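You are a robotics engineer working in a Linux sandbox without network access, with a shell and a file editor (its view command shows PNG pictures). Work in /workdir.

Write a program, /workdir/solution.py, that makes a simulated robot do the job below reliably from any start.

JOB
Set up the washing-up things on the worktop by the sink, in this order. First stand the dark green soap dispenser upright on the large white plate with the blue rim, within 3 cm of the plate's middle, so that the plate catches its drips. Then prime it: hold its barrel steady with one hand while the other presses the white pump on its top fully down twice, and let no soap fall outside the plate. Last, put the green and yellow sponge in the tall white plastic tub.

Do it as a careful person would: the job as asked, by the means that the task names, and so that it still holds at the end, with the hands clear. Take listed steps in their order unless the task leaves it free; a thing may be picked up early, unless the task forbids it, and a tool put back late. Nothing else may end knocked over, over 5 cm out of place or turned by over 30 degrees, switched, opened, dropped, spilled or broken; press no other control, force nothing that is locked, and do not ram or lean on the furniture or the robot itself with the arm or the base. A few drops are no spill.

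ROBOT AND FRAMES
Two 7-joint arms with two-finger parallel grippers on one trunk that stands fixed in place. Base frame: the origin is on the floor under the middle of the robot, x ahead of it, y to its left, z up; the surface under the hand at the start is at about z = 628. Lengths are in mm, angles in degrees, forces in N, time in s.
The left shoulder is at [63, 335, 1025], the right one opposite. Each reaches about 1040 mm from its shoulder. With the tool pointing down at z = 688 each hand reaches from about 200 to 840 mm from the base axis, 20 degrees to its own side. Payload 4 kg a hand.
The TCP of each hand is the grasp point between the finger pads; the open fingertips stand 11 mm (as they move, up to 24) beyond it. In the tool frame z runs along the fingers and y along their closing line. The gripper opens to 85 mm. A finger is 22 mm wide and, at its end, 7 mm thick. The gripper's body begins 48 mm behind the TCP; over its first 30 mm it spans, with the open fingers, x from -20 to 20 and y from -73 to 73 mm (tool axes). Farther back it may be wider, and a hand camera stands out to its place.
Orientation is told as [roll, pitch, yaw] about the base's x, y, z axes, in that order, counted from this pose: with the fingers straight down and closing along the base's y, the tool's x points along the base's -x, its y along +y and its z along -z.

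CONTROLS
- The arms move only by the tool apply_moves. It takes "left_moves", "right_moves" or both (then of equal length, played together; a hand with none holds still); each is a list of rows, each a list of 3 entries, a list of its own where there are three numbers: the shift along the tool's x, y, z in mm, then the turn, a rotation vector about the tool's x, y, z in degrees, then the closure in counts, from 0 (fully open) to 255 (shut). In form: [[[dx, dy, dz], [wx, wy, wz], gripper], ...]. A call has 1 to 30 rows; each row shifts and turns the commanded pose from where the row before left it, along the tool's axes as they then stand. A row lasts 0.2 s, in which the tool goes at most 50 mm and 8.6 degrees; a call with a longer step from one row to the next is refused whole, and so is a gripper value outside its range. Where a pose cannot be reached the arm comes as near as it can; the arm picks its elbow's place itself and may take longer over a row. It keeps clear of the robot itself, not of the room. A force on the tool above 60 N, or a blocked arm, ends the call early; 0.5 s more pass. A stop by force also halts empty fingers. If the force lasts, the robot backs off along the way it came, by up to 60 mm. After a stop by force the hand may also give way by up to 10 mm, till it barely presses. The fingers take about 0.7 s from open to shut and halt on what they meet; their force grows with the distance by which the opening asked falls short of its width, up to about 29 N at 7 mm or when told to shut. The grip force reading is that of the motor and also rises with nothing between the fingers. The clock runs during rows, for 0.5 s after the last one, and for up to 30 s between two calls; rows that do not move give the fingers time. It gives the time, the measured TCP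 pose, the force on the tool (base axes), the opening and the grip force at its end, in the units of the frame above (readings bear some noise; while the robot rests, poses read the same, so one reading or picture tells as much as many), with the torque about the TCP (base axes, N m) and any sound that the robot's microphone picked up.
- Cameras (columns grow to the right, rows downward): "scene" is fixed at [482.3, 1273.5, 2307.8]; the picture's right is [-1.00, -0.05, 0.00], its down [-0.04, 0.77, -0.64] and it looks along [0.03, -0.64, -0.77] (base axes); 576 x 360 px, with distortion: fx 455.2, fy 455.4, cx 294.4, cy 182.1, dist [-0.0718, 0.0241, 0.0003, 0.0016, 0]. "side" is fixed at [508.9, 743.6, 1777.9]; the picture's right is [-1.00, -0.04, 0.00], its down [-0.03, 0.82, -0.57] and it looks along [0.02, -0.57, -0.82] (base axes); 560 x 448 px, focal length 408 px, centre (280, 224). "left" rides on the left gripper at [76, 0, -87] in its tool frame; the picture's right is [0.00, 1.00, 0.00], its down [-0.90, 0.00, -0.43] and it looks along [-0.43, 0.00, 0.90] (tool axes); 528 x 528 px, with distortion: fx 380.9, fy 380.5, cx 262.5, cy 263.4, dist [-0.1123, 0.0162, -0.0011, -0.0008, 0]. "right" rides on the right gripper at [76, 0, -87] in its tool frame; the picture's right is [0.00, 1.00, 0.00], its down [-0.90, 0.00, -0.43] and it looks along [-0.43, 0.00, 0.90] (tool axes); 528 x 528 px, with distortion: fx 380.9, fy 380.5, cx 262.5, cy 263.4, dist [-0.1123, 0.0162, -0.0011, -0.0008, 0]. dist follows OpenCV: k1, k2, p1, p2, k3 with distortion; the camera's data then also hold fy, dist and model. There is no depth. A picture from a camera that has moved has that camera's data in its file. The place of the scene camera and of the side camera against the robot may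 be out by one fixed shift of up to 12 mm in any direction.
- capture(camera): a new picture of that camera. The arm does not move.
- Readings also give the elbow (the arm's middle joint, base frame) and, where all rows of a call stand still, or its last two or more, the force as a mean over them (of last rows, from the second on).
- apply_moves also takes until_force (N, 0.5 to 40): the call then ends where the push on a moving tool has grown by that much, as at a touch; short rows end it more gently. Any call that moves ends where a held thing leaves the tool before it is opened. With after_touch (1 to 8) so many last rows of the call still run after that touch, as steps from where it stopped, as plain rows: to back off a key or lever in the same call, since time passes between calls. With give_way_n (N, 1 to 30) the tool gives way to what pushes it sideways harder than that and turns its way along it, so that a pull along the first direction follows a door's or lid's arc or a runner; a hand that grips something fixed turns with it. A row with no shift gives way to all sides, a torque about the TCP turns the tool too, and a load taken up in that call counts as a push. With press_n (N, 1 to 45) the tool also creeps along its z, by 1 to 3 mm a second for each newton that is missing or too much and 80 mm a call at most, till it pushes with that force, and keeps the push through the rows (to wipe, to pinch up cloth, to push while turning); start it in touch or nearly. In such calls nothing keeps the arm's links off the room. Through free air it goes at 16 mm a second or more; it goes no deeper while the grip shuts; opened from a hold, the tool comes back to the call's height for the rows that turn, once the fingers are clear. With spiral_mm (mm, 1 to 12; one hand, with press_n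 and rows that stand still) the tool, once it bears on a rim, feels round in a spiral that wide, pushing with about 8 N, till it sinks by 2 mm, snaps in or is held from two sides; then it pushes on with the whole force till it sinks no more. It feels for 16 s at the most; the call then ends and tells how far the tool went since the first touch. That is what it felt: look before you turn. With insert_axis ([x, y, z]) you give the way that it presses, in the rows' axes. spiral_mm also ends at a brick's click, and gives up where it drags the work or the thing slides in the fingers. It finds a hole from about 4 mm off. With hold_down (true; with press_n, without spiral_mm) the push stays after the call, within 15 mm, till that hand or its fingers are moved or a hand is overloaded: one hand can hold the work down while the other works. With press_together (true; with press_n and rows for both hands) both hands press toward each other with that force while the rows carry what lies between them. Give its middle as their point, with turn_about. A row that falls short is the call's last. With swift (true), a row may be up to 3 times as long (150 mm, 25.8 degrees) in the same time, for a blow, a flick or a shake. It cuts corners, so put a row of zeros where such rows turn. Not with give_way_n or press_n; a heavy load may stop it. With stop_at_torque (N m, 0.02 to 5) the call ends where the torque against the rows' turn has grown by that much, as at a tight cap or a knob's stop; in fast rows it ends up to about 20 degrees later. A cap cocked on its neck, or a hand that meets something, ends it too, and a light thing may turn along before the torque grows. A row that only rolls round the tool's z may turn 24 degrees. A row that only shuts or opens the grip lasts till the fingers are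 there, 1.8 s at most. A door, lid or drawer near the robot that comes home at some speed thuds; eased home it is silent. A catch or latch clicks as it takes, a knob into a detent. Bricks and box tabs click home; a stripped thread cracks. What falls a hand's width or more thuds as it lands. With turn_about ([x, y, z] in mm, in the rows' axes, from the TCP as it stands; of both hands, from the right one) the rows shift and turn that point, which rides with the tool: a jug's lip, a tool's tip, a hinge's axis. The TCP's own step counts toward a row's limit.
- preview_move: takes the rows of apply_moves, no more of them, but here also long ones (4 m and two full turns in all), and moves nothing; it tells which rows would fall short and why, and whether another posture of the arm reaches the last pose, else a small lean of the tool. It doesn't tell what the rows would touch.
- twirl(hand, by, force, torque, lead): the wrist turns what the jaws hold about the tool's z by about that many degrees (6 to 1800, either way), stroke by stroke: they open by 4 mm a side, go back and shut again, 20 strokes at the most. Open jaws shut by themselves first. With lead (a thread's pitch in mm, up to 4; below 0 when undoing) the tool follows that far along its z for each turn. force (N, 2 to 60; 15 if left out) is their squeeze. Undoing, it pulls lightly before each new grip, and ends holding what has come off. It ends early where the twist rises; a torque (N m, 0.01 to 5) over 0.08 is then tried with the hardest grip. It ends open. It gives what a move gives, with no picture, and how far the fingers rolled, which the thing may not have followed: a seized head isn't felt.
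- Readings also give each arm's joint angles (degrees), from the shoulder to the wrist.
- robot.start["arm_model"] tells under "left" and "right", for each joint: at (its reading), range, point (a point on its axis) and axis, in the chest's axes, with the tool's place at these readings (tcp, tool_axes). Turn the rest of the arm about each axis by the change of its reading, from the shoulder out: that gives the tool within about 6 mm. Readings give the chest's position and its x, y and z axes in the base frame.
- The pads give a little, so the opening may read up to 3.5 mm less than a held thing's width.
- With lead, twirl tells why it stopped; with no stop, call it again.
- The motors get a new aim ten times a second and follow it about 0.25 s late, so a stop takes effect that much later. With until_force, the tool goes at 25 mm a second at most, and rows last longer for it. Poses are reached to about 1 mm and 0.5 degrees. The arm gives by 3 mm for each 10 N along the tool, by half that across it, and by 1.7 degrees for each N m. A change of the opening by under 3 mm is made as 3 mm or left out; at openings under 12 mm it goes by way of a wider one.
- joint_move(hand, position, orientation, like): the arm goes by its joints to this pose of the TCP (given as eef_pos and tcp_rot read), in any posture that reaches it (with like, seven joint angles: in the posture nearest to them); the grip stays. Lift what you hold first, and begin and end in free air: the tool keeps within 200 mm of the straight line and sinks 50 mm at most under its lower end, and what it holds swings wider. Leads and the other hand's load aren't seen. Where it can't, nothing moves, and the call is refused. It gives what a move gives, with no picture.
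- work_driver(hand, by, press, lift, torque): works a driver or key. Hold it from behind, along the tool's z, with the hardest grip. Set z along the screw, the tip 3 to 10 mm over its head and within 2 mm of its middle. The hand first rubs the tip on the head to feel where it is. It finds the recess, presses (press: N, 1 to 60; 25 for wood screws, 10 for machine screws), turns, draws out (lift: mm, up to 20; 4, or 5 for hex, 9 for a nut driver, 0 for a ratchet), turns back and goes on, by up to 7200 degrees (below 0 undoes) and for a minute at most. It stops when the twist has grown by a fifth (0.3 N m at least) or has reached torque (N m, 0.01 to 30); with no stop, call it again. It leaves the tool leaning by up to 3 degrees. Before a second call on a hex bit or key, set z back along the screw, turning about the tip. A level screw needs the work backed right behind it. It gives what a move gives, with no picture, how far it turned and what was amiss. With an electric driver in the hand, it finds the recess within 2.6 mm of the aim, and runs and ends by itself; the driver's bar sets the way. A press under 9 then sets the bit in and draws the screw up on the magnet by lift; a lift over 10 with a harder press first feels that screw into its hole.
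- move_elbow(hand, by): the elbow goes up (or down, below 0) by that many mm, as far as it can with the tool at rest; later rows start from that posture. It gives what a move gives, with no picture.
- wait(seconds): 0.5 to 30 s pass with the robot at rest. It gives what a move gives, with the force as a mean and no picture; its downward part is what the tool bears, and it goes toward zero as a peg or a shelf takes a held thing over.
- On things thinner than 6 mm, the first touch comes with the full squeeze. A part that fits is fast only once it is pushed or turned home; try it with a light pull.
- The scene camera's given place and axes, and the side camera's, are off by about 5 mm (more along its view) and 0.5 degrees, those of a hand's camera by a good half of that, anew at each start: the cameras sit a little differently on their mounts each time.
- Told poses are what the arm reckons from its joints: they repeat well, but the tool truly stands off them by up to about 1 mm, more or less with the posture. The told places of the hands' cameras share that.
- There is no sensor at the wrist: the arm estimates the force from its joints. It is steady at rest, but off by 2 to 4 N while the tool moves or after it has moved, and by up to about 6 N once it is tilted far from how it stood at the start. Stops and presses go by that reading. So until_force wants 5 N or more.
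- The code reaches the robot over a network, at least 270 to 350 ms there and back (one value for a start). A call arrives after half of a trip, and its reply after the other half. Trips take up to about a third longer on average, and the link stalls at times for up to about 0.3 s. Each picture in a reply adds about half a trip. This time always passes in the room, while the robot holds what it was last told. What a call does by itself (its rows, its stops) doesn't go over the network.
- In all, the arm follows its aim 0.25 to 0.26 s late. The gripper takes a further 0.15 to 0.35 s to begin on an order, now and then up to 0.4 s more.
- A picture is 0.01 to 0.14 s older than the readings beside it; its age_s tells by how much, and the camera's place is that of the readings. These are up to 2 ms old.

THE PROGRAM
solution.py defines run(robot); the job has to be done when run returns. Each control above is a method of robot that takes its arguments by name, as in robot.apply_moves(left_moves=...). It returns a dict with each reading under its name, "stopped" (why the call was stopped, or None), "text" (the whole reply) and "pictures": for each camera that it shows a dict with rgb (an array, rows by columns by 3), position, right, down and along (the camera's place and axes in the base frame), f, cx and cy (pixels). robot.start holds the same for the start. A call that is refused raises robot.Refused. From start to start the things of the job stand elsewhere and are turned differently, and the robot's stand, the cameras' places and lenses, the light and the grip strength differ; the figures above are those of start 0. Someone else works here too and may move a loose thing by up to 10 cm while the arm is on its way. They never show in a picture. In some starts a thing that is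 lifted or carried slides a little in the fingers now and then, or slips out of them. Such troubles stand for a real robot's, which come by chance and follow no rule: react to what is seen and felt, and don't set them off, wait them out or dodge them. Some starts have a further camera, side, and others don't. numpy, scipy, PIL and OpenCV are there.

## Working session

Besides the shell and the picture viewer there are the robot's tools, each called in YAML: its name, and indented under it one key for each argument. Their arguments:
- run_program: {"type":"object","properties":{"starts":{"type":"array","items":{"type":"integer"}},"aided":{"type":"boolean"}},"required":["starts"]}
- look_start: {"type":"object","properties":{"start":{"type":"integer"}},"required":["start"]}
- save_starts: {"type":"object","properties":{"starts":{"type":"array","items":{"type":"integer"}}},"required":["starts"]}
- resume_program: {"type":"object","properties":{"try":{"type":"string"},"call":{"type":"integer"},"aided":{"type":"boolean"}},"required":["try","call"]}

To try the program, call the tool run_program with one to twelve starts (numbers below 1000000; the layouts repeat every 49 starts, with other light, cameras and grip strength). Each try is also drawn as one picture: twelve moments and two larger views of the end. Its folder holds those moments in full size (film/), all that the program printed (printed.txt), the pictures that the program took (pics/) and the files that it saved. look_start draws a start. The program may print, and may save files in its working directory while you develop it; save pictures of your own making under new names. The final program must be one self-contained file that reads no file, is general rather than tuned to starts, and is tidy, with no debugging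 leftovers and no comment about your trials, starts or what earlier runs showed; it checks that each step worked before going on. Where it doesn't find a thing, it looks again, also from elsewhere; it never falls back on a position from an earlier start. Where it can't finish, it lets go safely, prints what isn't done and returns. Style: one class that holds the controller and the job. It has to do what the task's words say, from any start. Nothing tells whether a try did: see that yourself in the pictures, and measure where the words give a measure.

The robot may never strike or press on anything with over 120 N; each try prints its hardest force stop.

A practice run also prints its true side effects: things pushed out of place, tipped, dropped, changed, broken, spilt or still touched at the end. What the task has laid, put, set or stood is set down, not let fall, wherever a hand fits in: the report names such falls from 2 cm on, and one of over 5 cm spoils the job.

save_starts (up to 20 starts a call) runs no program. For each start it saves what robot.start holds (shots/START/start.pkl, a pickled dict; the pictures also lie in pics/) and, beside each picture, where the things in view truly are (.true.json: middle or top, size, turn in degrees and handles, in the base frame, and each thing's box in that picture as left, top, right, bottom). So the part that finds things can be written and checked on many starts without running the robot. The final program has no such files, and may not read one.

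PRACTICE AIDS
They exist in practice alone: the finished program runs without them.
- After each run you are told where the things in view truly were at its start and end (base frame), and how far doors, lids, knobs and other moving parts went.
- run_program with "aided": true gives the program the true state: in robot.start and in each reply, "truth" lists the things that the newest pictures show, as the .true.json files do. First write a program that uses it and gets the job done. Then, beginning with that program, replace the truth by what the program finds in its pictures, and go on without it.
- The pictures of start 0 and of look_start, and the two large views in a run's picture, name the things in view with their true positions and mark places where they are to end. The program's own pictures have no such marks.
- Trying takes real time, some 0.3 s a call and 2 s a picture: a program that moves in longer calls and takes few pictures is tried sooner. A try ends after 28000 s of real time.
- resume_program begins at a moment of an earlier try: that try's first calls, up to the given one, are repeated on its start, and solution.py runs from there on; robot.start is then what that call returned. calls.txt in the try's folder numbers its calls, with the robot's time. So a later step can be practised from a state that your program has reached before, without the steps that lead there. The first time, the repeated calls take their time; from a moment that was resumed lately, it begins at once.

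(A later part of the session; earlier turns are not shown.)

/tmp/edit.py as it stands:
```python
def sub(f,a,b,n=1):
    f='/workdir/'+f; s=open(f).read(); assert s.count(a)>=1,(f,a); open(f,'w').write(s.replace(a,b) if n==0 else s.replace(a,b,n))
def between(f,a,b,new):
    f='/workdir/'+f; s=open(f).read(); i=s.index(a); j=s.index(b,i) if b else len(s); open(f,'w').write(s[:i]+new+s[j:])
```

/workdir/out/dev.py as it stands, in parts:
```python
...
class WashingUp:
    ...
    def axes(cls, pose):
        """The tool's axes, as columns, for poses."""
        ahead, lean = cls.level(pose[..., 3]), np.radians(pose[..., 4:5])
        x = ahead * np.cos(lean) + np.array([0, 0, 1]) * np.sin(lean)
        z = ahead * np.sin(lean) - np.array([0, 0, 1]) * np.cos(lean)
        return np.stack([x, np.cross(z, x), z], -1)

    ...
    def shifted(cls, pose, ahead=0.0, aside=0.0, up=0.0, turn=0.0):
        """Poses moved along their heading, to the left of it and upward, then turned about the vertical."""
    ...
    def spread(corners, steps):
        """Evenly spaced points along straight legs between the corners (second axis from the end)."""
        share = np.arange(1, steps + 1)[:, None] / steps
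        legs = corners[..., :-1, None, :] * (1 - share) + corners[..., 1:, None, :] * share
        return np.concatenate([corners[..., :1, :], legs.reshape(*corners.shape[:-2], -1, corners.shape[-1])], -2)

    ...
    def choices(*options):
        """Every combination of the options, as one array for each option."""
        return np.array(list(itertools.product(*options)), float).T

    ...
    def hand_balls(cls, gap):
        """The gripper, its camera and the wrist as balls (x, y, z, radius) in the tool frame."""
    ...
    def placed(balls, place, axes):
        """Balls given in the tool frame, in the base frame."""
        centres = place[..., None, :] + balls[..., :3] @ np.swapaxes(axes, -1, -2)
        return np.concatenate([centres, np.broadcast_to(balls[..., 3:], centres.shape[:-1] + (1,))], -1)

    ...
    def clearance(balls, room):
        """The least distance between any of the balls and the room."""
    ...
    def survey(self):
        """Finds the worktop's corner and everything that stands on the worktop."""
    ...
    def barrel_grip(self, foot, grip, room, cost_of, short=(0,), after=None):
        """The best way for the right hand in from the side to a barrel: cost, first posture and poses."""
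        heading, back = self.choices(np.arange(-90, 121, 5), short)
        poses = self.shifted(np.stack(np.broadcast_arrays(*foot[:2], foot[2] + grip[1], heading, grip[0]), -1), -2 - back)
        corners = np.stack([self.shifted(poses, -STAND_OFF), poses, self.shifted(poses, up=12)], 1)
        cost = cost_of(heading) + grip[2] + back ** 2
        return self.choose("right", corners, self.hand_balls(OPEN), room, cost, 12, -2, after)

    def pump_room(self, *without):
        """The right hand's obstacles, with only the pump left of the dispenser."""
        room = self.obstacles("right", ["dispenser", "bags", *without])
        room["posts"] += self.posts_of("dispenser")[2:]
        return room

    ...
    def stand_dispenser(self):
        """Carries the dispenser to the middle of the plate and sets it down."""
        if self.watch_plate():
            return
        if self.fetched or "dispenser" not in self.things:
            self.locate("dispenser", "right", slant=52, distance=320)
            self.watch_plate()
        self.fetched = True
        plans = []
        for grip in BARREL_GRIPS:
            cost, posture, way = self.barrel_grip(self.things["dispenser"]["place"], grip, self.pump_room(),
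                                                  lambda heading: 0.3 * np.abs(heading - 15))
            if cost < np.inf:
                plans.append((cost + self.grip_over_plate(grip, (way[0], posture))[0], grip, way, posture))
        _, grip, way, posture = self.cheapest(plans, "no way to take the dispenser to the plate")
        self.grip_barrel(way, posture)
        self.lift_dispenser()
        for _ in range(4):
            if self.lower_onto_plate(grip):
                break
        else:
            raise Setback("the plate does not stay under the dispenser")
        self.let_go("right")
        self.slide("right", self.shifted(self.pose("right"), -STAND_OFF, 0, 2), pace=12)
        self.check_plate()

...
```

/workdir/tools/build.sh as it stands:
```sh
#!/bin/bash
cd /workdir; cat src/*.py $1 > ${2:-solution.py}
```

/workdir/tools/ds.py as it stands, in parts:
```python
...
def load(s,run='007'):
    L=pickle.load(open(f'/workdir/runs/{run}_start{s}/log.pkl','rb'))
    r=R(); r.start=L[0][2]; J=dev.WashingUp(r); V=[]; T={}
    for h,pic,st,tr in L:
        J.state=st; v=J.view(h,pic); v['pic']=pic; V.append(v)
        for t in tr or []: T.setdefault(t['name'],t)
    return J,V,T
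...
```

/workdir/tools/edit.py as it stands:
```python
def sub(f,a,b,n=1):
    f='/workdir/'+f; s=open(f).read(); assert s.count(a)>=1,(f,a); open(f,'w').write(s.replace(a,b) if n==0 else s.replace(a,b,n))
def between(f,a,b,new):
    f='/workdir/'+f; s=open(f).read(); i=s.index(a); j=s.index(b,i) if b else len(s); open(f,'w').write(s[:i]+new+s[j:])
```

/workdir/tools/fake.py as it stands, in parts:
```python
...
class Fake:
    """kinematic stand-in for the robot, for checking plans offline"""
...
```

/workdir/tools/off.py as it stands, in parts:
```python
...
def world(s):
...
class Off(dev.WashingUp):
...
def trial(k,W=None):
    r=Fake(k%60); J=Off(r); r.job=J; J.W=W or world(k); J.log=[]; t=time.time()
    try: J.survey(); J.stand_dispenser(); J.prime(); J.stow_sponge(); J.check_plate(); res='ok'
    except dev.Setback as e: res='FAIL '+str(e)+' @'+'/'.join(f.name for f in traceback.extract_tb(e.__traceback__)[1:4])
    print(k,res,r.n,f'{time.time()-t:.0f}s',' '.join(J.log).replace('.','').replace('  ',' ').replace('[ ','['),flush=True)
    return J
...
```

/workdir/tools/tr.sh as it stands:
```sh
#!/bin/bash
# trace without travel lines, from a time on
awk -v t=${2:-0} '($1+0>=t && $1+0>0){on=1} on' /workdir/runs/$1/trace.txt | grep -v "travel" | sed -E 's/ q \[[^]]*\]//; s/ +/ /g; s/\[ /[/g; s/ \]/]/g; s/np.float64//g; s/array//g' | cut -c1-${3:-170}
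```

View /workdir/out/a.png

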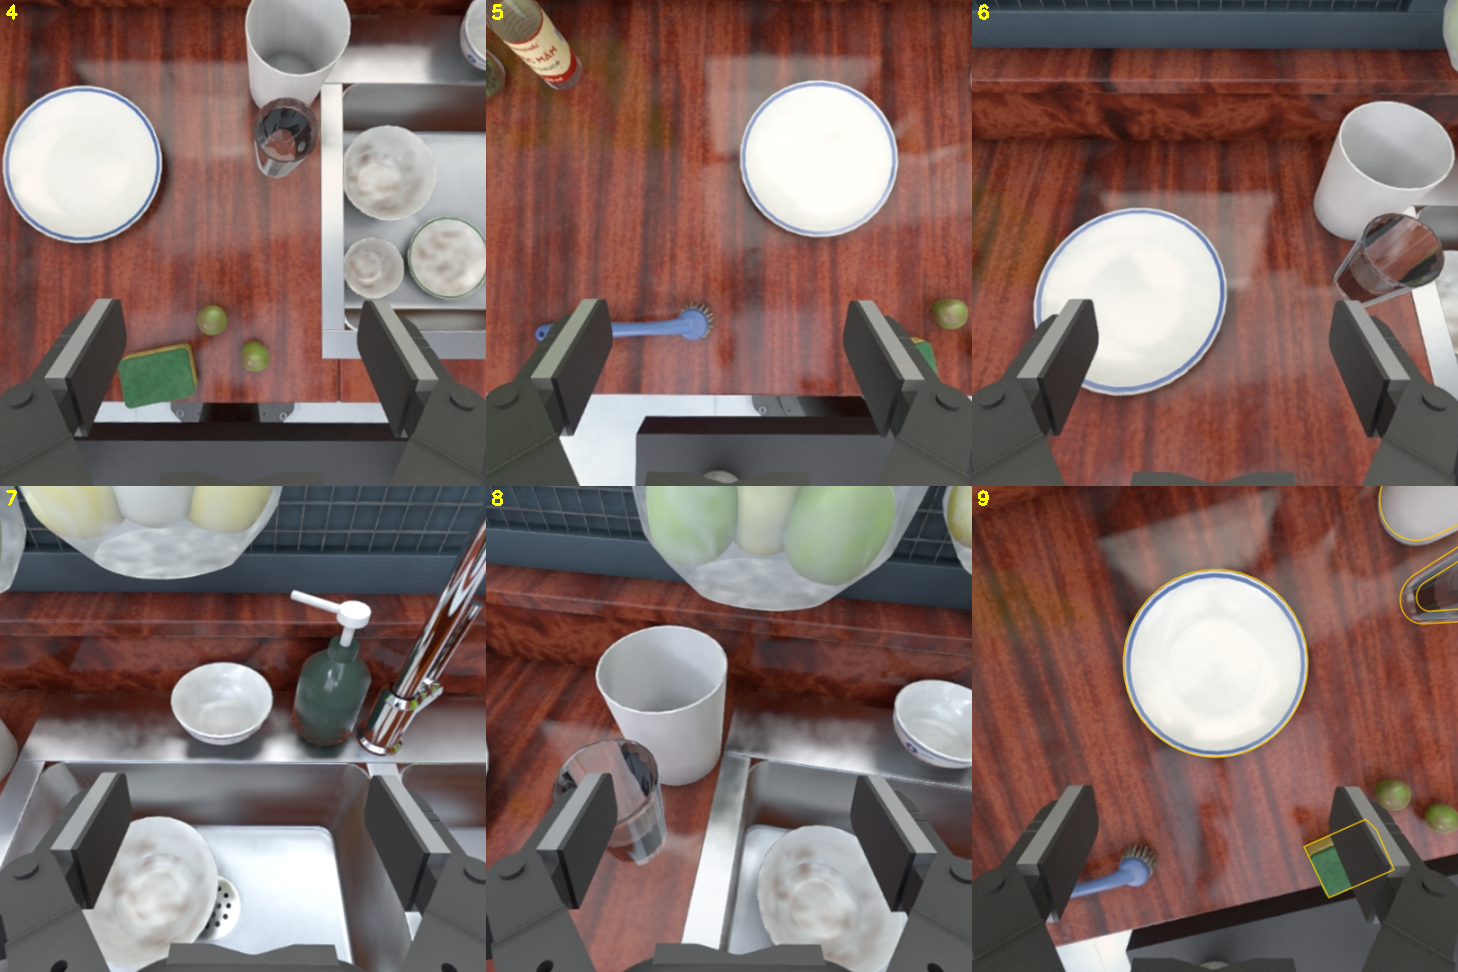

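```bash
cd /workdir && cat > tools/t193.py <<'E'
import sys; sys.path.insert(0,'/workdir/tools')
from off import *
np.set_printoptions(precision=1)
D=pickle.load(open('/workdir/runs/013_start193/look12.pkl','rb'))
things,corner=D[3],D[4]
W=world(46)
for name,Wd in (('est',(corner,things,W[2])),('true',W),('l5',world(5))):
    r=Fake(46); J=Off(r); r.job=J; J.W=Wd; J.log=[]; J.survey()
    room=J.pump_room(); foot=J.things['dispenser']['place']; print(name,foot-(*J.corner,0))
    for grip in dev.BARREL_GRIPS:
      for back in (0,8):
        heading=np.arange(-70,21,5.)
        poses=J.shifted(np.stack(np.broadcast_arrays(*foot[:2],foot[2]+grip[1],heading,grip[0]),-1),-2-back)
        corners=np.stack([J.shifted(poses,-75),poses,J.shifted(poses,up=12)],1)
        p=J.spread(corners,4); balls=J.placed(J.hand_balls(85.),p[...,:3],J.axes(p))
        print(grip,back,J.clearance(balls,room).min(-1).round().astype(int))
E
python tools/t193.py
```

```text
est [ 525.4 -362.1  814. ]
(80, 68, 0) 0 [-31 -31 -30 -20 -12  -4  -7  -9 -11 -10 -10 -11 -12 -14 -17 -20 -22 -25 -23]
(80, 68, 0) 8 [-31 -31 -30 -21 -11  -2  -1  -4  -7 -10 -11 -11 -12 -14 -16 -18 -22 -25 -23]
(70, 64, 15) 0 [-19 -18 -18 -18 -12  -5  -7 -10 -11 -10 -10 -11 -12 -16 -20 -22 -22 -25 -23]
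(70, 64, 15) 8 [-18 -18 -18 -18 -11  -5  -5  -5  -8 -10 -11 -11 -12 -14 -16 -18 -21 -25 -23]
(87, 78, 25) 0 [-33 -33 -30 -21 -11  -3  -7  -9 -10 -10 -10 -11 -12 -14 -16 -19 -21 -25 -23]
(87, 78, 25) 8 [-33 -33 -30 -21 -12  -3   0  -4  -7  -9 -11 -10 -12 -14 -16 -18 -22 -24 -23]
(60, 62, 60) 0 [-20 -15 -11  -9  -8  -8  -8 -10 -11 -10 -11 -11 -14 -19 -21 -21 -21 -25 -23]
(60, 62, 60) 8 [-17 -12  -8  -8  -8  -8  -8  -8  -8 -10 -11 -11 -12 -14 -16 -19 -21 -25 -23]
true [ 521. -355.  814.]
(80, 68, 0) 0 [-31 -31 -29 -20 -12  -3  -1  -2  -4  -5  -5  -5  -6  -8 -14 -20 -25 -25 -21]
(80, 68, 0) 8 [-31 -31 -29 -20 -10  -1  -1  -1  -1  -2  -5  -6  -6  -7  -9 -12 -17 -20 -21]
(70, 64, 15) 0 [-18 -18 -18 -18 -11  -5  -5  -5  -5  -6  -5  -5  -6 -11 -17 -23 -25 -24 -20]
(70, 64, 15) 8 [-18 -18 -18 -18 -10  -5  -5  -5  -5  -5  -5  -6  -6  -7  -9 -15 -20 -23 -21]
(87, 78, 25) 0 [-33 -33 -29 -20 -12  -3   1  -2  -4  -5  -5  -5  -6  -7 -13 -19 -23 -24 -21]
(87, 78, 25) 8 [-36 -34 -29 -20 -11  -2   6   4   1  -2  -4  -6  -6  -7  -9 -11 -16 -19 -20]
(60, 62, 60) 0 [-16 -11  -8  -8  -8  -8  -8  -8  -8  -7  -5  -6  -8 -14 -20 -21 -25 -25 -21]
(60, 62, 60) 8 [-13  -8  -8  -8  -8  -8  -8  -8  -8  -7  -5  -6  -6  -7 -12 -18 -21 -21 -21]
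l5 [ 537. -349.  814.]
(80, 68, 0) 0 [-31 -31 -31 -31 -28 -19 -12  -9  -6  -2  -1  -5 -11 -18 -22 -25 -26 -26 -21]
(80, 68, 0) 8 [-31 -31 -31 -31 -27 -18  -9  -3  -1  -1  -1  -1  -5 -12 -19 -26 -29 -24 -21]
(70, 64, 15) 0 [-30 -25 -23 -21 -18 -18 -13 -10  -6  -5  -5  -7 -13 -19 -22 -24 -27 -26 -21]
(70, 64, 15) 8 [-28 -22 -19 -18 -18 -17  -8  -5  -5  -5  -5  -5  -7 -14 -21 -25 -28 -23 -21]
(87, 78, 25) 0 [-33 -33 -33 -33 -28 -19 -12  -9  -5  -2   2  -4 -11 -17 -22 -25 -26 -26 -21]
(87, 78, 25) 8 [-33 -33 -33 -33 -28 -19 -10  -2   2   6   6   3  -4 -11 -18 -24 -29 -22 -21]
(60, 62, 60) 0 [-32 -27 -23 -21 -19 -16 -13 -10  -8  -8  -8 -10 -15 -19 -22 -23 -25 -26 -20]
(60, 62, 60) 8 [-29 -24 -19 -16 -13 -10  -8  -8  -8  -8  -8  -8 -10 -17 -21 -26 -26 -24 -21]
```

```bash
cd /workdir/tools && cat > e.py <<'E'
from edit import *
sub('src/50_job.py',"""                                                  lambda heading: 0.3 * np.abs(heading - 15))""","""                                                  lambda heading: 0.3 * np.abs(heading - 15), (0, 4, 7))""")
sub('src/50_job.py',"heading, back = self.choices(np.arange(-90, 121, 5), short)","heading, back = self.choices(np.arange(-90, 121, 3), short)")
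E
python e.py && cd .. && tools/build.sh "" out/dev.py && cat > tools/t193.py <<'E'
import sys; sys.path.insert(0,'/workdir/tools')
from off import *
W=world(46)
for n in (9,12,15):
    D=pickle.load(open(f'/workdir/runs/013_start193/look{n:02d}.pkl','rb'))
    trial(46,(D[4],D[3],W[2]))
trial(46); trial(5); trial(21)
E
python tools/t193.py
```

```text
46 ok 91 7s d[-39 80] >[48 80]o4 d[-41  0] >[-93 -0]o4 d[45 70] P[0 0] >[45 70]o4 s[-79 -20] >[-99 70]z2,d115 s[-9 -32] >[111 -32]z13,d466BAG18
46 ok 92 7s d[-42 80] >[48 80]o7 d[-35  0] >[-120  0]o7 d[45 70] P[0 0] >[45 70]o7 s[-79 -20] >[-99 70]z2,d115 s[-9 -32] >[111 -32]z13,d466BAG18
46 ok 92 7s d[-42 80] >[48 80]o4 d[-36  0] >[-120  0]o4 d[45 70] P[0 0] >[45 70]o4 s[-79 -20] >[-99 70]z2,d115 s[-9 -32] >[111 -32]z13,d466BAG18
46 ok 92 8s d[-39 87] >[48 87]o7 d[-38  0] >[-120  0]o7 d[45 70] P[0 0] >[45 70]o7 s[-78 -20] >[-98 70]z2,d107 s[-8 -32] >[112 -32]z13,d464BAG17
5 ok 80 7s d[-21 87] >[36 87]o4 d[87 70] P[0 0] >[87 70]o4 s[69 -20] >[-51 70]z2,d15 s[-141 -12] >[-156 -12]z9,d430
21 ok 74 8s d[12 70] >[45 70]o0 d[48 70] P[0 20] >[48 70]o0 s[84 48] >[84 -42]z2,d36 s[-6 22] >[-6 22]z9,d381
```

```bash
cd /workdir && tools/build.sh tools/dbg.py
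```

```text
(no output)
```

run_program:
  starts: [193,168,52,60,53,206]

```text
start 193: the program ran to its end; ended at 341 s after 155 calls; force stops 0; side effects: none; picture: runs/015_start193/film.png
truly, at the start (base frame, mm): dish soap dispenser middle [772.0, -501.0, 875.0], turned 145.0 degrees; dinner plate middle [587.0, 191.0, 824.0], turned 126.0 degrees; soap pump middle [777.0, -494.0, 965.0], slid to -0.0 (shut 0.0, open 14.0); sponge middle [296.0, 83.0, 826.0]; white tub middle [714.0, -91.0, 875.0], turned 2.0 degrees; muddy lime middle [372.0, 10.0, 829.0], turned -90.0 degrees; tall glass middle [602.0, -81.0, 868.0], turned -90.0 degrees; muddy lime middle [322.0, -50.0, 828.0], turned -90.0 degrees; bag of chayote middle [745.0, -170.0, 1234.0], turned -90.0 degrees
truly, at the end (base frame, mm): dish soap dispenser middle [585.0, 189.0, 879.0], turned -176.0 degrees; dinner plate middle [587.0, 191.0, 824.0], turned 126.0 degrees; soap pump middle [585.0, 199.0, 969.0], slid to -0.0 (shut 0.0, open 14.0); sponge middle [715.0, -97.0, 861.0]; white tub middle [712.0, -91.0, 875.0], turned 2.0 degrees; bag of lemons middle [744.0, -348.0, 1236.0], turned -90.0 degrees; bag of chayote middle [745.0, -170.0, 1234.0], turned -90.0 degrees; tall glass middle [602.0, -81.0, 868.0], turned -90.0 degrees; rice bowl middle [764.0, -384.0, 842.0], turned -87.0 degrees; sink tap spout middle [692.0, -612.0, 1154.0], turned to 0.0 degrees (shut 0.0, open 60.0); noodle bowl middle [610.0, -293.0, 668.0], turned -90.0 degrees; muddy lime middle [322.0, -50.0, 828.0], turned -90.0 degrees; rice bowl middle [440.0, -272.0, 656.0], turned -90.0 degrees; muddy lime middle [372.0, 10.0, 829.0], turned -90.0 degrees; opened fish sauce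 bottle cap middle [720.0, 560.0, 1004.0], turned -90.0 degrees; small plate middle [460.0, -430.0, 639.0], turned -90.0 degrees
truly, parts that move: soap pump slides from 0 (shut) to 14 (open) mm: -0 at the start, -0 to 14 on the way, -0 at the end; sink tap spout turns from 0 (shut) to 60 (open) degrees: 0 at the start, 0 to 0 on the way, 0 at the end; sink tap lever turns from 0 (shut) to 40 (open) degrees: -0 at the start, -0 to -0 on the way, -0 at the end; top window-side drawer slides from 0 (shut) to 360 (open) mm: -0 at the start, -0 to -0 on the way, -0 at the end
Done.

start 168: the program ran to its end; ended at 284 s after 133 calls; force stops 0; side effects: none; picture: runs/015_start168/film.png
truly, at the start (base frame, mm): dish soap dispenser middle [832.0, -96.0, 875.0], turned 151.0 degrees; dinner plate middle [755.0, 411.0, 824.0], turned 160.0 degrees; soap pump middle [837.0, -88.0, 965.0], slid to -0.0 (shut 0.0, open 14.0); sponge middle [486.0, 372.0, 826.0]; white tub middle [805.0, 181.0, 875.0], turned -90.0 degrees; muddy lime middle [420.0, 201.0, 828.0], turned -90.0 degrees; muddy lime middle [470.0, 261.0, 829.0], turned -90.0 degrees; bag of chayote middle [795.0, -70.0, 1234.0], turned -90.0 degrees
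truly, at the end (base frame, mm): dish soap dispenser middle [755.0, 413.0, 879.0], turned -176.0 degrees; dinner plate middle [755.0, 411.0, 824.0], turned 160.0 degrees; soap pump middle [754.0, 423.0, 969.0], slid to -0.0 (shut 0.0, open 14.0); sponge middle [815.0, 179.0, 861.0]; white tub middle [805.0, 181.0, 875.0], turned -90.0 degrees; tall glass middle [700.0, 170.0, 868.0], turned -90.0 degrees; bag of chayote middle [797.0, -69.0, 1234.0], turned -90.0 degrees; opened fish sauce bottle cap middle [770.0, 660.0, 1004.0], turned -90.0 degrees; muddy lime middle [420.0, 201.0, 828.0], turned -90.0 degrees; muddy lime middle [470.0, 261.0, 829.0], turned -90.0 degrees; opened fish sauce bottle middle [770.0, 660.0, 910.0], turned -90.0 degrees; bag of lemons middle [794.0, -248.0, 1236.0], turned -90.0 degrees; rice bowl middle [815.0, -282.0, 842.0], turned -90.0 degrees; mung bean jar lid middle [760.0, 780.0, 915.0], turned -90.0 degrees; noodle bowl middle [660.0, -193.0, 668.0], turned -90.0 degrees
truly, parts that move: soap pump slides from 0 (shut) to 14 (open) mm: -0 at the start, -0 to 14 on the way, -0 at the end; sink tap spout turns from 0 (shut) to 60 (open) degrees: 0 at the start, 0 to 0 on the way, 0 at the end; sink tap lever turns from 0 (shut) to 40 (open) degrees: -0 at the start, -0 to -0 on the way, -0 at the end
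Setback: the right hand did not get through (stopped in row 1 (right hand): the arm was blocked; the commanded pose is now the measured one).
Done.

start 52: the program ran to its end; ended at 213 s after 92 calls; force stops 0; side effects: soap tipped; picture: runs/015_start52/film.png
truly, at the start (base frame, mm): dish soap dispenser middle [764.0, -154.0, 875.0], turned -134.0 degrees; dinner plate middle [587.0, 340.0, 824.0], turned -179.0 degrees; soap pump middle [757.0, -148.0, 965.0], slid to -0.0 (shut 0.0, open 14.0); sponge middle [284.0, 208.0, 826.0]; white tub middle [755.0, 55.0, 875.0], turned -90.0 degrees; sink tap spout middle [692.0, -562.0, 1154.0], turned to 0.0 degrees (shut 0.0, open 60.0); muddy lime middle [420.0, 135.0, 829.0], turned -90.0 degrees; muddy lime middle [370.0, 75.0, 828.0], turned -90.0 degrees
truly, at the end (base frame, mm): dish soap dispenser middle [584.0, 67.0, 846.0], turned -179.0 degrees; dinner plate middle [587.0, 340.0, 824.0], turned -179.0 degrees; soap pump middle [559.0, 154.0, 842.0], slid to -0.0 (shut 0.0, open 14.0); sponge middle [284.0, 208.0, 826.0]; white tub middle [755.0, 55.0, 875.0], turned -90.0 degrees; sink tap spout middle [692.0, -562.0, 1154.0], turned to 0.0 degrees (shut 0.0, open 60.0); dish brush middle [350.0, 510.0, 830.0], turned -85.0 degrees; opened fish sauce bottle cap middle [720.0, 610.0, 1004.0], turned -90.0 degrees; sink tap lever middle [787.0, -564.0, 883.0], turned to -0.0 degrees (shut 0.0, open 40.0); opened fish sauce bottle middle [720.0, 610.0, 910.0], turned -90.0 degrees; rice bowl middle [765.0, -332.0, 842.0], turned -90.0 degrees; bag of lemons middle [744.0, -298.0, 1236.0], turned -90.0 degrees; small plate middle [460.0, -380.0, 639.0], turned -90.0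 degrees; muddy lime middle [420.0, 135.0, 829.0], turned -90.0 degrees; mung bean jar lid middle [710.0, 730.0, 915.0], turned -90.0 degrees; mung bean jar middle [710.0, 730.0, 865.0], turned -90.0 degrees
truly, parts that move: soap pump slides from 0 (shut) to 14 (open) mm: -0 at the start, -0 to -0 on the way, -0 at the end; sink tap spout turns from 0 (shut) to 60 (open) degrees: 0 at the start, 0 to 0 on the way, 0 at the end; sink tap lever turns from 0 (shut) to 40 (open) degrees: -0 at the start, -0 to -0 on the way, -0 at the end
Setback: the right hand did not get through (stopped in row 3 (right hand): the held thing left the tool; the commanded pose is now the measured one).
Setback: the dispenser was not found.
Setback: the dispenser was not found.
Setback: the dispenser was not found.
Not finished: the dispenser is not on the plate; the dispenser is not primed; the sponge is not in the tub

start 60: the program ran to its end; ended at 324 s after 144 calls; force stops 0; side effects: none; picture: runs/015_start60/film.png
truly, at the start (base frame, mm): dish soap dispenser middle [755.0, -201.0, 875.0], turned -120.0 degrees; dinner plate middle [547.0, 276.0, 824.0], turned 14.0 degrees; soap pump middle [747.0, -196.0, 965.0], slid to -0.0 (shut 0.0, open 14.0); sponge middle [310.0, 241.0, 826.0]; white tub middle [578.0, 55.0, 875.0], turned -170.0 degrees; muddy lime middle [383.0, 10.0, 829.0], turned -90.0 degrees; muddy lime middle [333.0, -50.0, 828.0], turned -90.0 degrees; sink tap spout middle [692.0, -612.0, 1154.0], turned to 0.0 degrees (shut 0.0, open 60.0); tall glass middle [613.0, -81.0, 868.0], turned -90.0 degrees
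truly, at the end (base frame, mm): dish soap dispenser middle [546.0, 277.0, 879.0], turned 157.0 degrees; dinner plate middle [547.0, 276.0, 824.0], turned 14.0 degrees; soap pump middle [549.0, 285.0, 969.0], slid to -0.0 (shut 0.0, open 14.0); sponge middle [579.0, 55.0, 861.0]; white tub middle [578.0, 55.0, 875.0], turned -170.0 degrees; dish brush middle [350.0, 460.0, 830.0], turned -85.0 degrees; opened fish sauce bottle cap middle [720.0, 560.0, 1004.0], turned -90.0 degrees; bag of lemons middle [744.0, -348.0, 1236.0], turned -90.0 degrees; muddy lime middle [333.0, -50.0, 828.0], turned -90.0 degrees; muddy lime middle [383.0, 10.0, 829.0], turned -90.0 degrees; opened fish sauce bottle middle [720.0, 560.0, 910.0], turned -90.0 degrees; bag of chayote middle [745.0, -170.0, 1234.0], turned -90.0 degrees
truly, parts that move: soap pump slides from 0 (shut) to 14 (open) mm: -0 at the start, -0 to 14 on the way, -0 at the end; sink tap spout turns from 0 (shut) to 60 (open) degrees: 0 at the start, 0 to 0 on the way, 0 at the end; sink tap lever turns from 0 (shut) to 40 (open) degrees: -0 at the start, -0 to -0 on the way, -0 at the end; top window-side drawer slides from 0 (shut) to 360 (open) mm: -0 at the start, -0 to -0 on the way, -0 at the end
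Done.

start 53: the program ran to its end; ended at 365 s after 164 calls; force stops 0; side effects: none; picture: runs/015_start53/film.png
truly, at the start (base frame, mm): dish soap dispenser middle [749.0, -137.0, 875.0], turned 170.0 degrees; dinner plate middle [538.0, 439.0, 824.0], turned -98.0 degrees; soap pump middle [751.0, -128.0, 965.0], slid to -0.0 (shut 0.0, open 14.0); sponge middle [298.0, 264.0, 826.0]; white tub middle [725.0, 214.0, 875.0], turned -86.0 degrees; sink tap spout middle [692.0, -562.0, 1154.0], turned to 0.0 degrees (shut 0.0, open 60.0); muddy lime middle [370.0, 116.0, 828.0], turned -90.0 degrees; muddy lime middle [420.0, 176.0, 829.0], turned -90.0 degrees
truly, at the end (base frame, mm): dish soap dispenser middle [539.0, 441.0, 879.0], turned -158.0 degrees; dinner plate middle [538.0, 439.0, 824.0], turned -98.0 degrees; soap pump middle [535.0, 450.0, 969.0], slid to -0.0 (shut 0.0, open 14.0); sponge middle [727.0, 214.0, 861.0]; white tub middle [725.0, 214.0, 875.0], turned -86.0 degrees; opened fish sauce bottle cap middle [720.0, 610.0, 1004.0], turned -90.0 degrees; dish brush middle [350.0, 510.0, 830.0], turned -85.0 degrees; opened fish sauce bottle middle [720.0, 610.0, 910.0], turned -90.0 degrees; muddy lime middle [420.0, 176.0, 829.0], turned -90.0 degrees; bag of lemons middle [744.0, -298.0, 1236.0], turned -90.0 degrees; bag of chayote middle [745.0, -120.0, 1234.0], turned -90.0 degrees; mung bean jar lid middle [710.0, 730.0, 915.0], turned -90.0 degrees
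truly, parts that move: soap pump slides from 0 (shut) to 14 (open) mm: -0 at the start, -0 to 14 on the way, -0 at the end; sink tap spout turns from 0 (shut) to 60 (open) degrees: 0 at the start, 0 to 0 on the way, 0 at the end; sink tap lever turns from 0 (shut) to 40 (open) degrees: -0 at the start, -0 to -0 on the way, -0 at the end; top window-side drawer slides from 0 (shut) to 360 (open) mm: -0 at the start, -0 to -0 on the way, -0 at the end; tomato ketchup bottle flip lid turns from 0 (shut) to 150 (open) degrees: -0 at the start, -0 to -0 on the way, -0 at the end
Done.

start 206: the program ran to its end; ended at 339 s after 159 calls; force stops 0; side effects: none; picture: runs/015_start206/film.png
truly, at the start (base frame, mm): dish soap dispenser middle [815.0, -260.0, 875.0], turned -90.0 degrees; dinner plate middle [588.0, 257.0, 824.0], turned 166.0 degrees; soap pump middle [806.0, -260.0, 965.0], slid to -0.0 (shut 0.0, open 14.0); sponge middle [373.0, 119.0, 826.0]; white tub middle [808.0, 153.0, 875.0], turned 71.0 degrees; muddy lime middle [420.0, 17.0, 828.0], turned -90.0 degrees; bag of chayote middle [795.0, -170.0, 1234.0], turned -90.0 degrees; muddy lime middle [470.0, 77.0, 829.0], turned -90.0 degrees; bag of lemons middle [794.0, -348.0, 1236.0], turned -90.0 degrees; tall glass middle [700.0, -14.0, 868.0], turned -90.0 degrees
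truly, at the end (base frame, mm): dish soap dispenser middle [584.0, 258.0, 879.0], turned 153.0 degrees; dinner plate middle [588.0, 257.0, 824.0], turned 166.0 degrees; soap pump middle [589.0, 267.0, 969.0], slid to -0.0 (shut 0.0, open 14.0); sponge middle [817.0, 154.0, 861.0]; white tub middle [808.0, 153.0, 875.0], turned 71.0 degrees; muddy lime middle [470.0, 77.0, 829.0], turned -90.0 degrees; dish brush middle [400.0, 460.0, 830.0], turned -85.0 degrees; opened fish sauce bottle cap middle [770.0, 560.0, 1004.0], turned -90.0 degrees; muddy lime middle [420.0, 17.0, 828.0], turned -90.0 degrees; tall glass middle [700.0, -14.0, 868.0], turned -90.0 degrees
truly, parts that move: soap pump slides from 0 (shut) to 14 (open) mm: -0 at the start, -0 to 14 on the way, -0 at the end; sink tap spout turns from 0 (shut) to 60 (open) degrees: 0 at the start, 0 to 0 on the way, 0 at the end; sink tap lever turns from 0 (shut) to 40 (open) degrees: -0 at the start, -0 to -0 on the way, -0 at the end; top window-side drawer slides from 0 (shut) to 360 (open) mm: -0 at the start, -0 to -0 on the way, -0 at the end
Setback: the dispenser is no longer where it was.
Done.
```

```bash
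cd /workdir && tools/tr.sh 015_start52 50 220 | head -40; echo; tools/tr.sh 015_start168 50 220 | grep -n -B8 -A14 "blocked" | head -60
```

```text
look 8 left
 find plate True [586.1 338.8 810.] 0.94 
 on plate None
look 9 right
 find dispenser True [765.6 -152.3 814.] 0.82 (62, ([0., 0., 1.]))
64.1 stand_dispenser/grip_barrel/slide r [759.2 -156.9 879.1 39.3 70.1] F [-4.3, -1.3, -1.1] g 85.2 0.1 
66.0 grip_barrel/take_hold/set_gap r [758.7 -157.1 878.6 39.2 70.1] F [-4.5, -1.2, -0.4] g 72.9 36.5 
68.0 stand_dispenser/lift_dispenser/slide r [758.8 -157. 894.4 39.2 70.] F [-1.7, -0.7, -5.4] g 72.9 35.5 
look 10 right
 slip [-1.8 4. 2.4] 0.73 hang 68.8
73.7 lower_onto_plate/carry/slide r [574.9 -49.3 919.4 45.7 69.2] F [-2.3, -0.6, 1.1] g 58.5 34.2 
75.3 lower_onto_plate/carry/slide r [552.1 -11. 920.5 46. 68.1] F [-1.8, -1.6, -0.7] g 7.5 1.6 stopped in row 3 (right hand): the held thing left the tool; the commanded pose is now the measured one 
RECOVER the right hand did not get through (stopped in row 3 (right hand): the held thing left the tool; the commanded pose is now the measured one) stand_dispenser/lower_onto_plate/carry/slide
76.3 recover/let_go/set_gap l [535.3 338. 1146. 0.5 15.1] F [-1.8, 1.3, -1.1] g 85.2 0.1 
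78.4 recover/let_go/set_gap r [552.1 -11.1 920.4 46. 68.1] F [-1.8, -1.6, -0.7] g 84.9 0.1 
81.5 recover/back_off/slide r [524.5 -39.6 1040.3 46. 68.2] F [-2.4, -0.6, -2.1] g 84.9 0.0 
look 11 left
 find plate True [586. 338.4 810.] 0.94 
 on plate None
look 12 right
 find dispenser False [559.3 -5.2 852.7] 0 (144, ([-0., -0., 1.]))
look 13 left
 find dispenser False [559.3 -5.2 852.7] 0 (144, ([-0., -0., 1.]))
look 14 left
 find dispenser False [559.3 -5.2 852.7] 0 (144, ([-0., -0., 1.]))
look 15 left
 find dispenser False [559.3 -5.2 852.7] 0 (144, ([-0., -0., 1.]))
look 16 right
 find dispenser False [559.3 -5.2 852.7] 0 (144, ([-0., -0., 1.]))
look 17 right
 find dispenser False [559.3 -5.2 852.7] 0 (144, ([-0., -0., 1.]))
look 18 left
 find dispenser False [559.3 -5.2 852.7] 0 (144, ([-0., -0., 1.]))
RECOVER the dispenser was not found stand_dispenser/locate
126.1 recover/let_go/set_gap l [498.2 434. 1056.9 -30.2 49.9] F [1.6, 0.4, -0.2] g 85.2 0.0 
127.2 recover/let_go/set_gap r [512.2 -486. 998.1 26.8 65.1] F [-1.1, -0.2, -1.0] g 84.9 0.0 
look 19 left
 find plate True [585.8 337.9 810.] 0.94 
 on plate None
look 20 right

13-80.5 lower_onto_plate/carry/slide r [709.1 365.1 926.4 44.9 70.] F [2.1, 3.7, -2.3] g 73.2 20.4 
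14-82.3 lower_onto_plate/carry/slide r [707.5 366.1 919.7 44.8 70.] F [3.7, 4.8, -1.4] g 73.2 19.8 
15-look 11 left
16- find plate True [754.4 411.8 810.] 0.93 
17-look 12 right
18- slip [2.7 1.4 2.3] 0.75 hang 63.5
19-86.3 stand_dispenser/lower_onto_plate/slide r [726.4 384.1 884.1 45.4 68.9] F [2.5, 4.6, 0.5] g 73.2 19.9 
20-88.8 stand_dispenser/lower_onto_plate/slide r [752.3 409.1 882.9 44.8 69.6] F [3.0, 2.9, 1.6] g 73.2 20.4 
21:90.4 stand_dispenser/lower_onto_plate/slide r [752.8 410.4 882.5 45. 69.7] F [3.4, 4.6, 2.1] g 73.2 19.6 stopped in row 1 (right hand): the arm was blocked; the commanded pose is now the measured one 
22:RECOVER the right hand did not get through (stopped in row 1 (right hand): the arm was blocked; the commanded pose is now the measured one) stand_dispenser/lower_onto_plate/slide
23-91.4 recover/let_go/set_gap l [705.4 405.7 1146.3 6.2 15.] F [-0.2, -0.6, 1.3] g 85.2 0.1 
24-93.4 put_back/set_down/slide r [753.1 410.3 882.4 44.9 69.9] F [3.7, 5.2, 2.3] g 73.2 19.4 stopped in row 5 (right hand): the force on the tool changed by as much as was asked; the commanded pose now lies on the row's li
25-95.1 put_back/set_down/slide r [753.1 410.6 882.5 44.9 69.7] F [4.2, 3.7, 1.5] g 73.2 19.6 stopped in row 4 (right hand): the force on the tool changed by as much as was asked; the commanded pose now lies on the row's li
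26-96.7 recover/let_go/set_gap r [753. 409.9 882.7 44.8 69.3] F [3.3, 3.3, 1.6] g 85.2 0.0 
27-99.2 recover/back_off/slide r [696. 353.3 882.5 44.7 69.3] F [3.3, 3.3, 1.9] g 85.2 0.0 
28-look 13 left
29- find plate True [754.8 411.9 810.] 0.94 
30- on plate (([754.8, 414.6, 818.]), (0.73), 93)
31-look 14 left
32- find plate True [754.4 412. 810.] 0.94 
33- on plate (([754.9, 414.6, 818.]), (0.73), 94)
34-look 15 right
35- find dispenser True [757.2 416. 818.] 0.79 (86, ([0., 0., 1.]))
36-114.9 hold_barrel/grip_barrel/slide r [754.4 413.1 882.2 48.3 70.] F [1.1, 2.6, 1.4] g 85.2 0.2 
```

View /workdir/runs/015_start52/film.png

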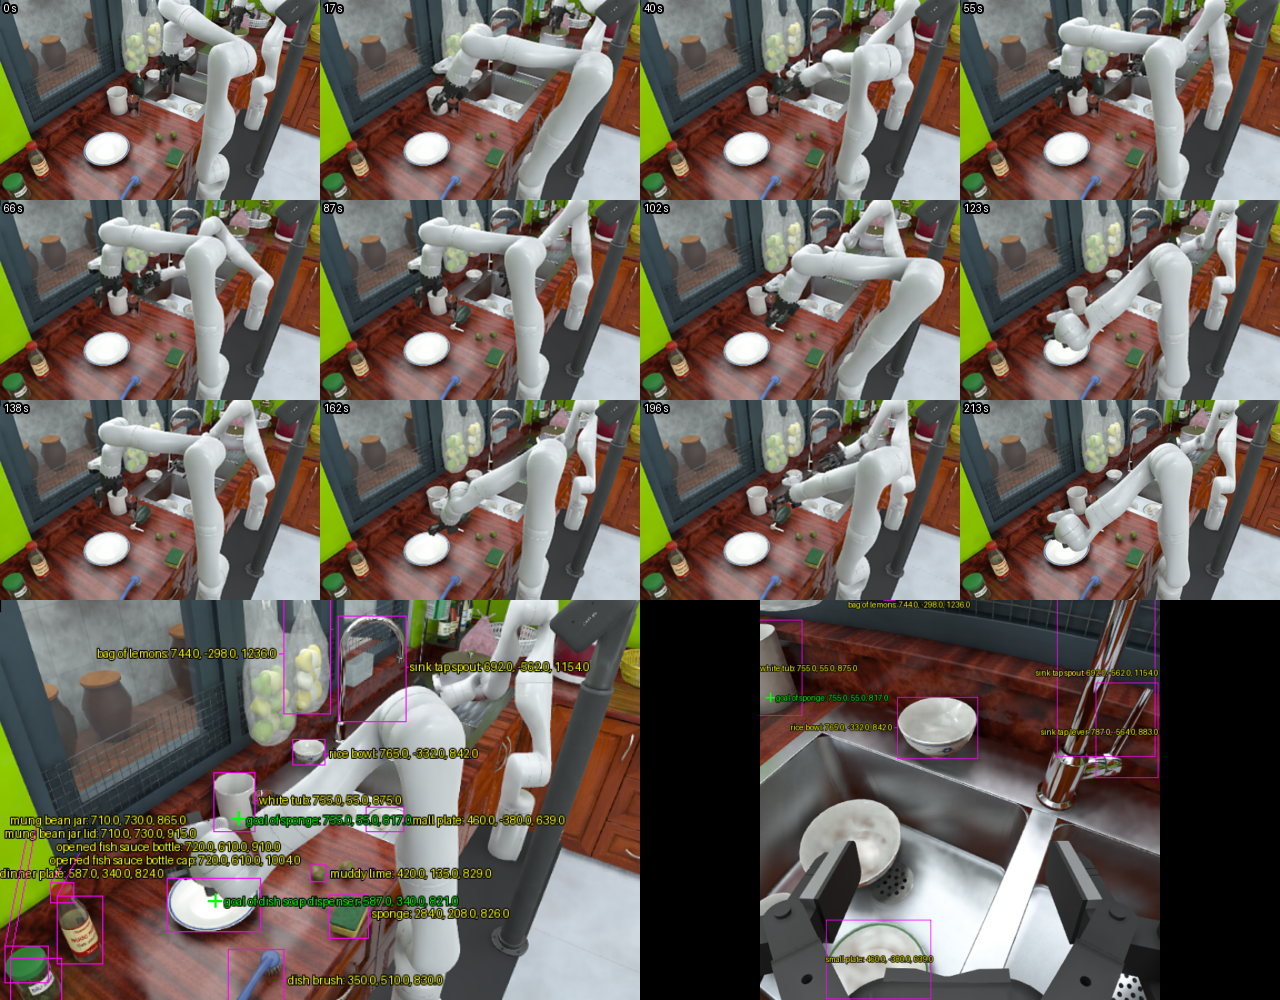

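```bash
cd /workdir && tools/tr.sh 015_start52 0 150 | grep find | head -8; tools/tr.sh 013_start52 55 150 | head -22; echo; tools/tr.sh 014_start52 0 150 | head -40; grep -h "slip" runs/015*/trace.txt | tr '\n' ';'; ls runs/015_start52 runs/015_start52/film; sed -n 14,26p runs/015_start52/calls.txt | cut -c1-200
```

```text
 find plate True [586.4 338.1 810.] 0.93 
 find dispenser True [764. -154.6 814.] 0.71 (137, ([0., 0., 1.]))
 find tub True [754.1 53.9 810.] 0.83 
 find sponge True [284. 206.5 826.] 0.87 (100, ([0., 0., 1.]))
 find glass True [651.8 44.2 810.] 0.46 
 find bowl True [768.1 -331.6 814.] 0.78 
 find plate True [586.1 338.8 810.] 0.94 
 find dispenser True [765.6 -152.3 814.] 0.82 (62, ([0., 0., 1.]))
look 9 right
 find dispenser True [764.5 -153.7 814.] 0.8 (59, ([0., 0., 1.]))
62.9 stand_dispenser/grip_barrel/slide r [761.1 -154.5 877.1 34.9 70.] F [-2.4, -2.1, -1.0] g 85.2 0.1 
64.8 grip_barrel/take_hold/set_gap r [761.3 -155.3 878.4 34.9 70.] F [-2.2, -1.7, -1.2] g 73.2 36.4 
66.8 stand_dispenser/lift_dispenser/slide r [761.4 -154.9 893.5 34.9 70.] F [-1.1, -1.2, -5.9] g 72.9 34.7 
72.2 lower_onto_plate/carry/slide r [534.2 31. 927.1 43.9 69.2] F [-0.8, -1.6, -4.0] g 72.9 35.7 
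77.1 lower_onto_plate/carry/slide r [584.9 336.3 922.7 40.2 69.9] F [-1.2, -0.7, -4.3] g 72.9 35.4 
look 10 left
 find plate True [585.5 338.4 810.] 0.74 
82.3 lower_onto_plate/set_down/slide r [583.1 337.6 886.8 40.3 70.2] F [-1.8, -1.3, -2.9] g 72.9 35.2 stopped in row 19 (right hand): the force on the
84.0 lower_onto_plate/set_down/slide r [583.2 336.7 886.8 39.8 70.2] F [-2.2, -1.1, -3.0] g 72.9 34.9 stopped in row 4 (right hand): the force on the 
85.6 lower_onto_plate/set_down/slide r [583.5 337.1 886.7 39.6 70.4] F [-1.5, -0.5, -2.3] g 72.9 35.1 stopped in row 4 (right hand): the force on the 
87.2 lower_onto_plate/set_down/slide r [583.4 336.8 886.8 40.2 70.1] F [-0.9, -2.0, -1.8] g 72.9 35.6 stopped in row 4 (right hand): the force on the 
88.8 lower_onto_plate/set_down/slide r [583.2 336.8 886.9 40.1 70.] F [-1.3, -1.5, -2.0] g 72.9 35.7 stopped in row 4 (right hand): the force on the t
90.3 lower_onto_plate/set_down/slide r [583.3 336.8 887. 40. 69.8] F [-1.6, -1.1, -1.7] g 72.9 35.8 stopped in row 4 (right hand): the force on the to
RECOVER the right hand did not get down stand_dispenser/lower_onto_plate/set_down
91.4 recover/let_go/set_gap l [535.5 337.8 1146.7 0.6 15.2] F [0.0, 0.4, 0.6] g 85.2 0.1 
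97.6 put_back/carry/slide r [524.9 38.8 912.5 30. 68.8] F [-2.4, -0.9, -5.3] g 72.9 36.3 
101.8 put_back/carry/slide r [762.2 -154.8 899.6 34.9 70.1] F [-2.6, -0.3, -5.8] g 72.3 34.4 
104.4 put_back/set_down/slide r [761.2 -154.6 885.9 34.9 70.] F [-1.3, -0.7, -3.2] g 72.3 34.4 stopped in row 9 (right hand): the force on the tool ch
106.0 put_back/set_down/slide r [761.2 -154.3 885.2 34.9 70.] F [-1.2, -1.0, -2.3] g 72.3 34.1 stopped in row 4 (right hand): the force on the tool ch
107.6 put_back/set_down/slide r [762.3 -155. 885.3 34.9 70.] F [-1.8, -1.0, -2.8] g 72.3 35.0 stopped in row 3 (right hand): the force on the tool cha

67.2 <module>/run/slide r [761.7 -154.9 893.7 34.9 70.] F [-1.0, -1.2, -4.8] g 72.9 35.3 
look 2 right
69.7 <module>/run/slide r [685.1 -93.2 909.5 38.3 69.9] F [-1.1, -1.3, -5.3] g 72.9 35.6 
look 3 right
72.3 <module>/run/slide r [610.7 -31.4 920.2 40.9 70.] F [-0.7, -1.1, -4.4] g 72.9 35.7 
look 4 right
74.6 <module>/run/slide r [533.4 31.5 934.5 43.8 69.9] F [-1.2, -1.1, -4.8] g 72.9 35.6 
look 5 right
77.1 <module>/run/slide r [551.6 133.5 935.5 42.8 70.] F [-1.3, -2.6, -6.5] g 72.9 35.6 
look 6 right
79.8 <module>/run/slide r [567.4 235.7 934.6 41.4 70.2] F [-1.1, -1.7, -4.5] g 72.9 36.0 
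look 7 right
83.1 <module>/run/slide r [586.2 337. 936.3 39.7 70.1] F [-2.7, -1.5, -6.0] g 72.9 35.6 
look 8 right
85.8 <module>/run/slide r [567.9 235.6 935.2 41.1 70.1] F [-2.3, -0.4, -5.1] g 72.9 36.1 
look 9 right
89.0 <module>/run/slide r [551.4 134.2 934. 43. 69.8] F [-2.2, -1.0, -2.7] g 72.9 36.1 
look 10 right
91.5 <module>/run/slide r [533.6 30.9 936.3 43.9 70.] F [-2.6, 0.7, -6.9] g 72.9 36.0 
look 11 right
94.2 <module>/run/slide r [551.3 133.3 934. 42.8 70.] F [-2.3, -2.4, -5.5] g 72.3 34.6 
look 12 right
96.6 <module>/run/slide r [568.3 236.7 935.6 41.3 69.9] F [-2.8, -1.6, -4.5] g 72.3 34.4 
look 13 right
100.0 <module>/run/slide r [584.8 337.1 936.6 39.9 70.1] F [-1.7, -0.4, -4.7] g 72.3 34.8 
look 14 right
105.8 <module>/run/slide r [586. 337.7 890.2 40. 70.] F [-1.5, -0.9, -1.9] g 72.3 34.9 stopped in row 22 (right hand): the force on the tool changed b
look 15 right
  slip [2.  1.1 0.9] 0.82 hang 63.5;  slip [2.7 1.4 2.3] 0.75 hang 63.5;  slip [ 0.2  6.3 -1.5] 0.85 hang 36.1;  slip [ 1.6  8.7 -4.7] 0.84 hang 67.8;  slip [-3.7  3.3  1.6] 0.81 hang 103.7;  slip [-4.   4.5  0.9] 0.81 hang 109.5;  slip [ 0.3 -0.9  1. ] 0.82 hang 69.1;  slip [-4.1 -2.3  1.5] 0.81 hang 73.4;  slip [-0.8  7.9 -2.3] 0.85 hang 37.3;  slip [ 3.   9.9 -6.6] 0.78 hang 67.5;  slip [-1.2 -0.9  3.5] 0.84 hang 99.1;  slip [-1.  -2.   4.7] 0.83 hang 101.3;  slip [ 1.  -0.5 -0.2] 0.75 hang 64.0;  slip [0.2 1.8 0.4] 0.78 hang 65.5;  slip [-0.3  8.4 -2.9] 0.87 hang 38.9;  slip [ 1.4  9.1 -4.3] 0.8 hang 67.6;  slip [-4.5  3.8  1.1] 0.8 hang 103.9;  slip [-3.1  2.1  0.7] 0.8 hang 106.2;  slip [-1.8  4.   2.4] 0.73 hang 68.8;  slip [ 1.8  0.7 -0.3] 0.82 hang 64.3;  slip [2.4 0.6 0. ] 0.77 hang 63.4;  slip [-2.7  4.4  4.6] 0.87 hang 34.4;  slip [-8.   8.7  8.7] 0.9 hang 77.6;  slip [-0.5  3.  -0.5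] 0.82 hang 101.2;  slip [ 0.   2.6 -1.4] 0.83 hang 105.4;  slip [-0.6 -0.1  1.6] 0.8 hang 48.1;  slip [ 3.  -4.   1.3] 0.67 hang 60.9;  slip [-0.1  2.8 -0.6] 0.82 hang 101.7;  slip [ 1.2  1.9 -1.4] 0.82 hang 104.6;  slip [1.  0.3 0.6] 0.77 hang 64.8;  slip [ 1.3 -0.5  0.9] 0.79 hang 64.4;  slip [-1.3 14.8 12.3] 0.81 hang 53.6;  slip [-0.6 15.4 12. ] 0.84 hang 79.7;  slip [-0.7  3.6 -0.1] 0.84 hang 102.0;  slip [ 0.7  2.8 -1. ] 0.83 hang 101.8;runs/015_start52:
calls.txt
film
film.png
look01.pkl
look02.pkl
look03.pkl
look04.pkl
look05.pkl
look06.pkl
look07.pkl
look08.pkl
look09.pkl
look10.pkl
look11.pkl
look12.pkl
look13.pkl
look14.pkl
look15.pkl
look16.pkl
look17.pkl
look18.pkl
look19.pkl
look20.pkl
look21.pkl
look22.pkl
look23.pkl
look24.pkl
look25.pkl
look26.pkl
look27.pkl
look28.pkl
look29.pkl
look30.pkl
look31.pkl
look32.pkl
look33.pkl
look34.pkl
pics
printed.txt
solution.py
trace.txt

runs/015_start52/film:
00_0s.png
01_17s.png
02_40s.png
03_55s.png
04_66s.png
05_87s.png
06_102s.png
07_123s.png
08_138s.png
09_162s.png
10_196s.png
11_213s.png
14 40.0 s joint_move
15 40.2 s capture
16 47.3 s joint_move
17 50.5 s joint_move
18 50.9 s capture
19 54.6 s joint_move
20 57.1 s joint_move
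21 60.0 s joint_move
22 60.3 s capture
23 64.1 s apply_moves
24 66.0 s apply_moves
25 68.0 s apply_moves
26 68.3 s capture
```

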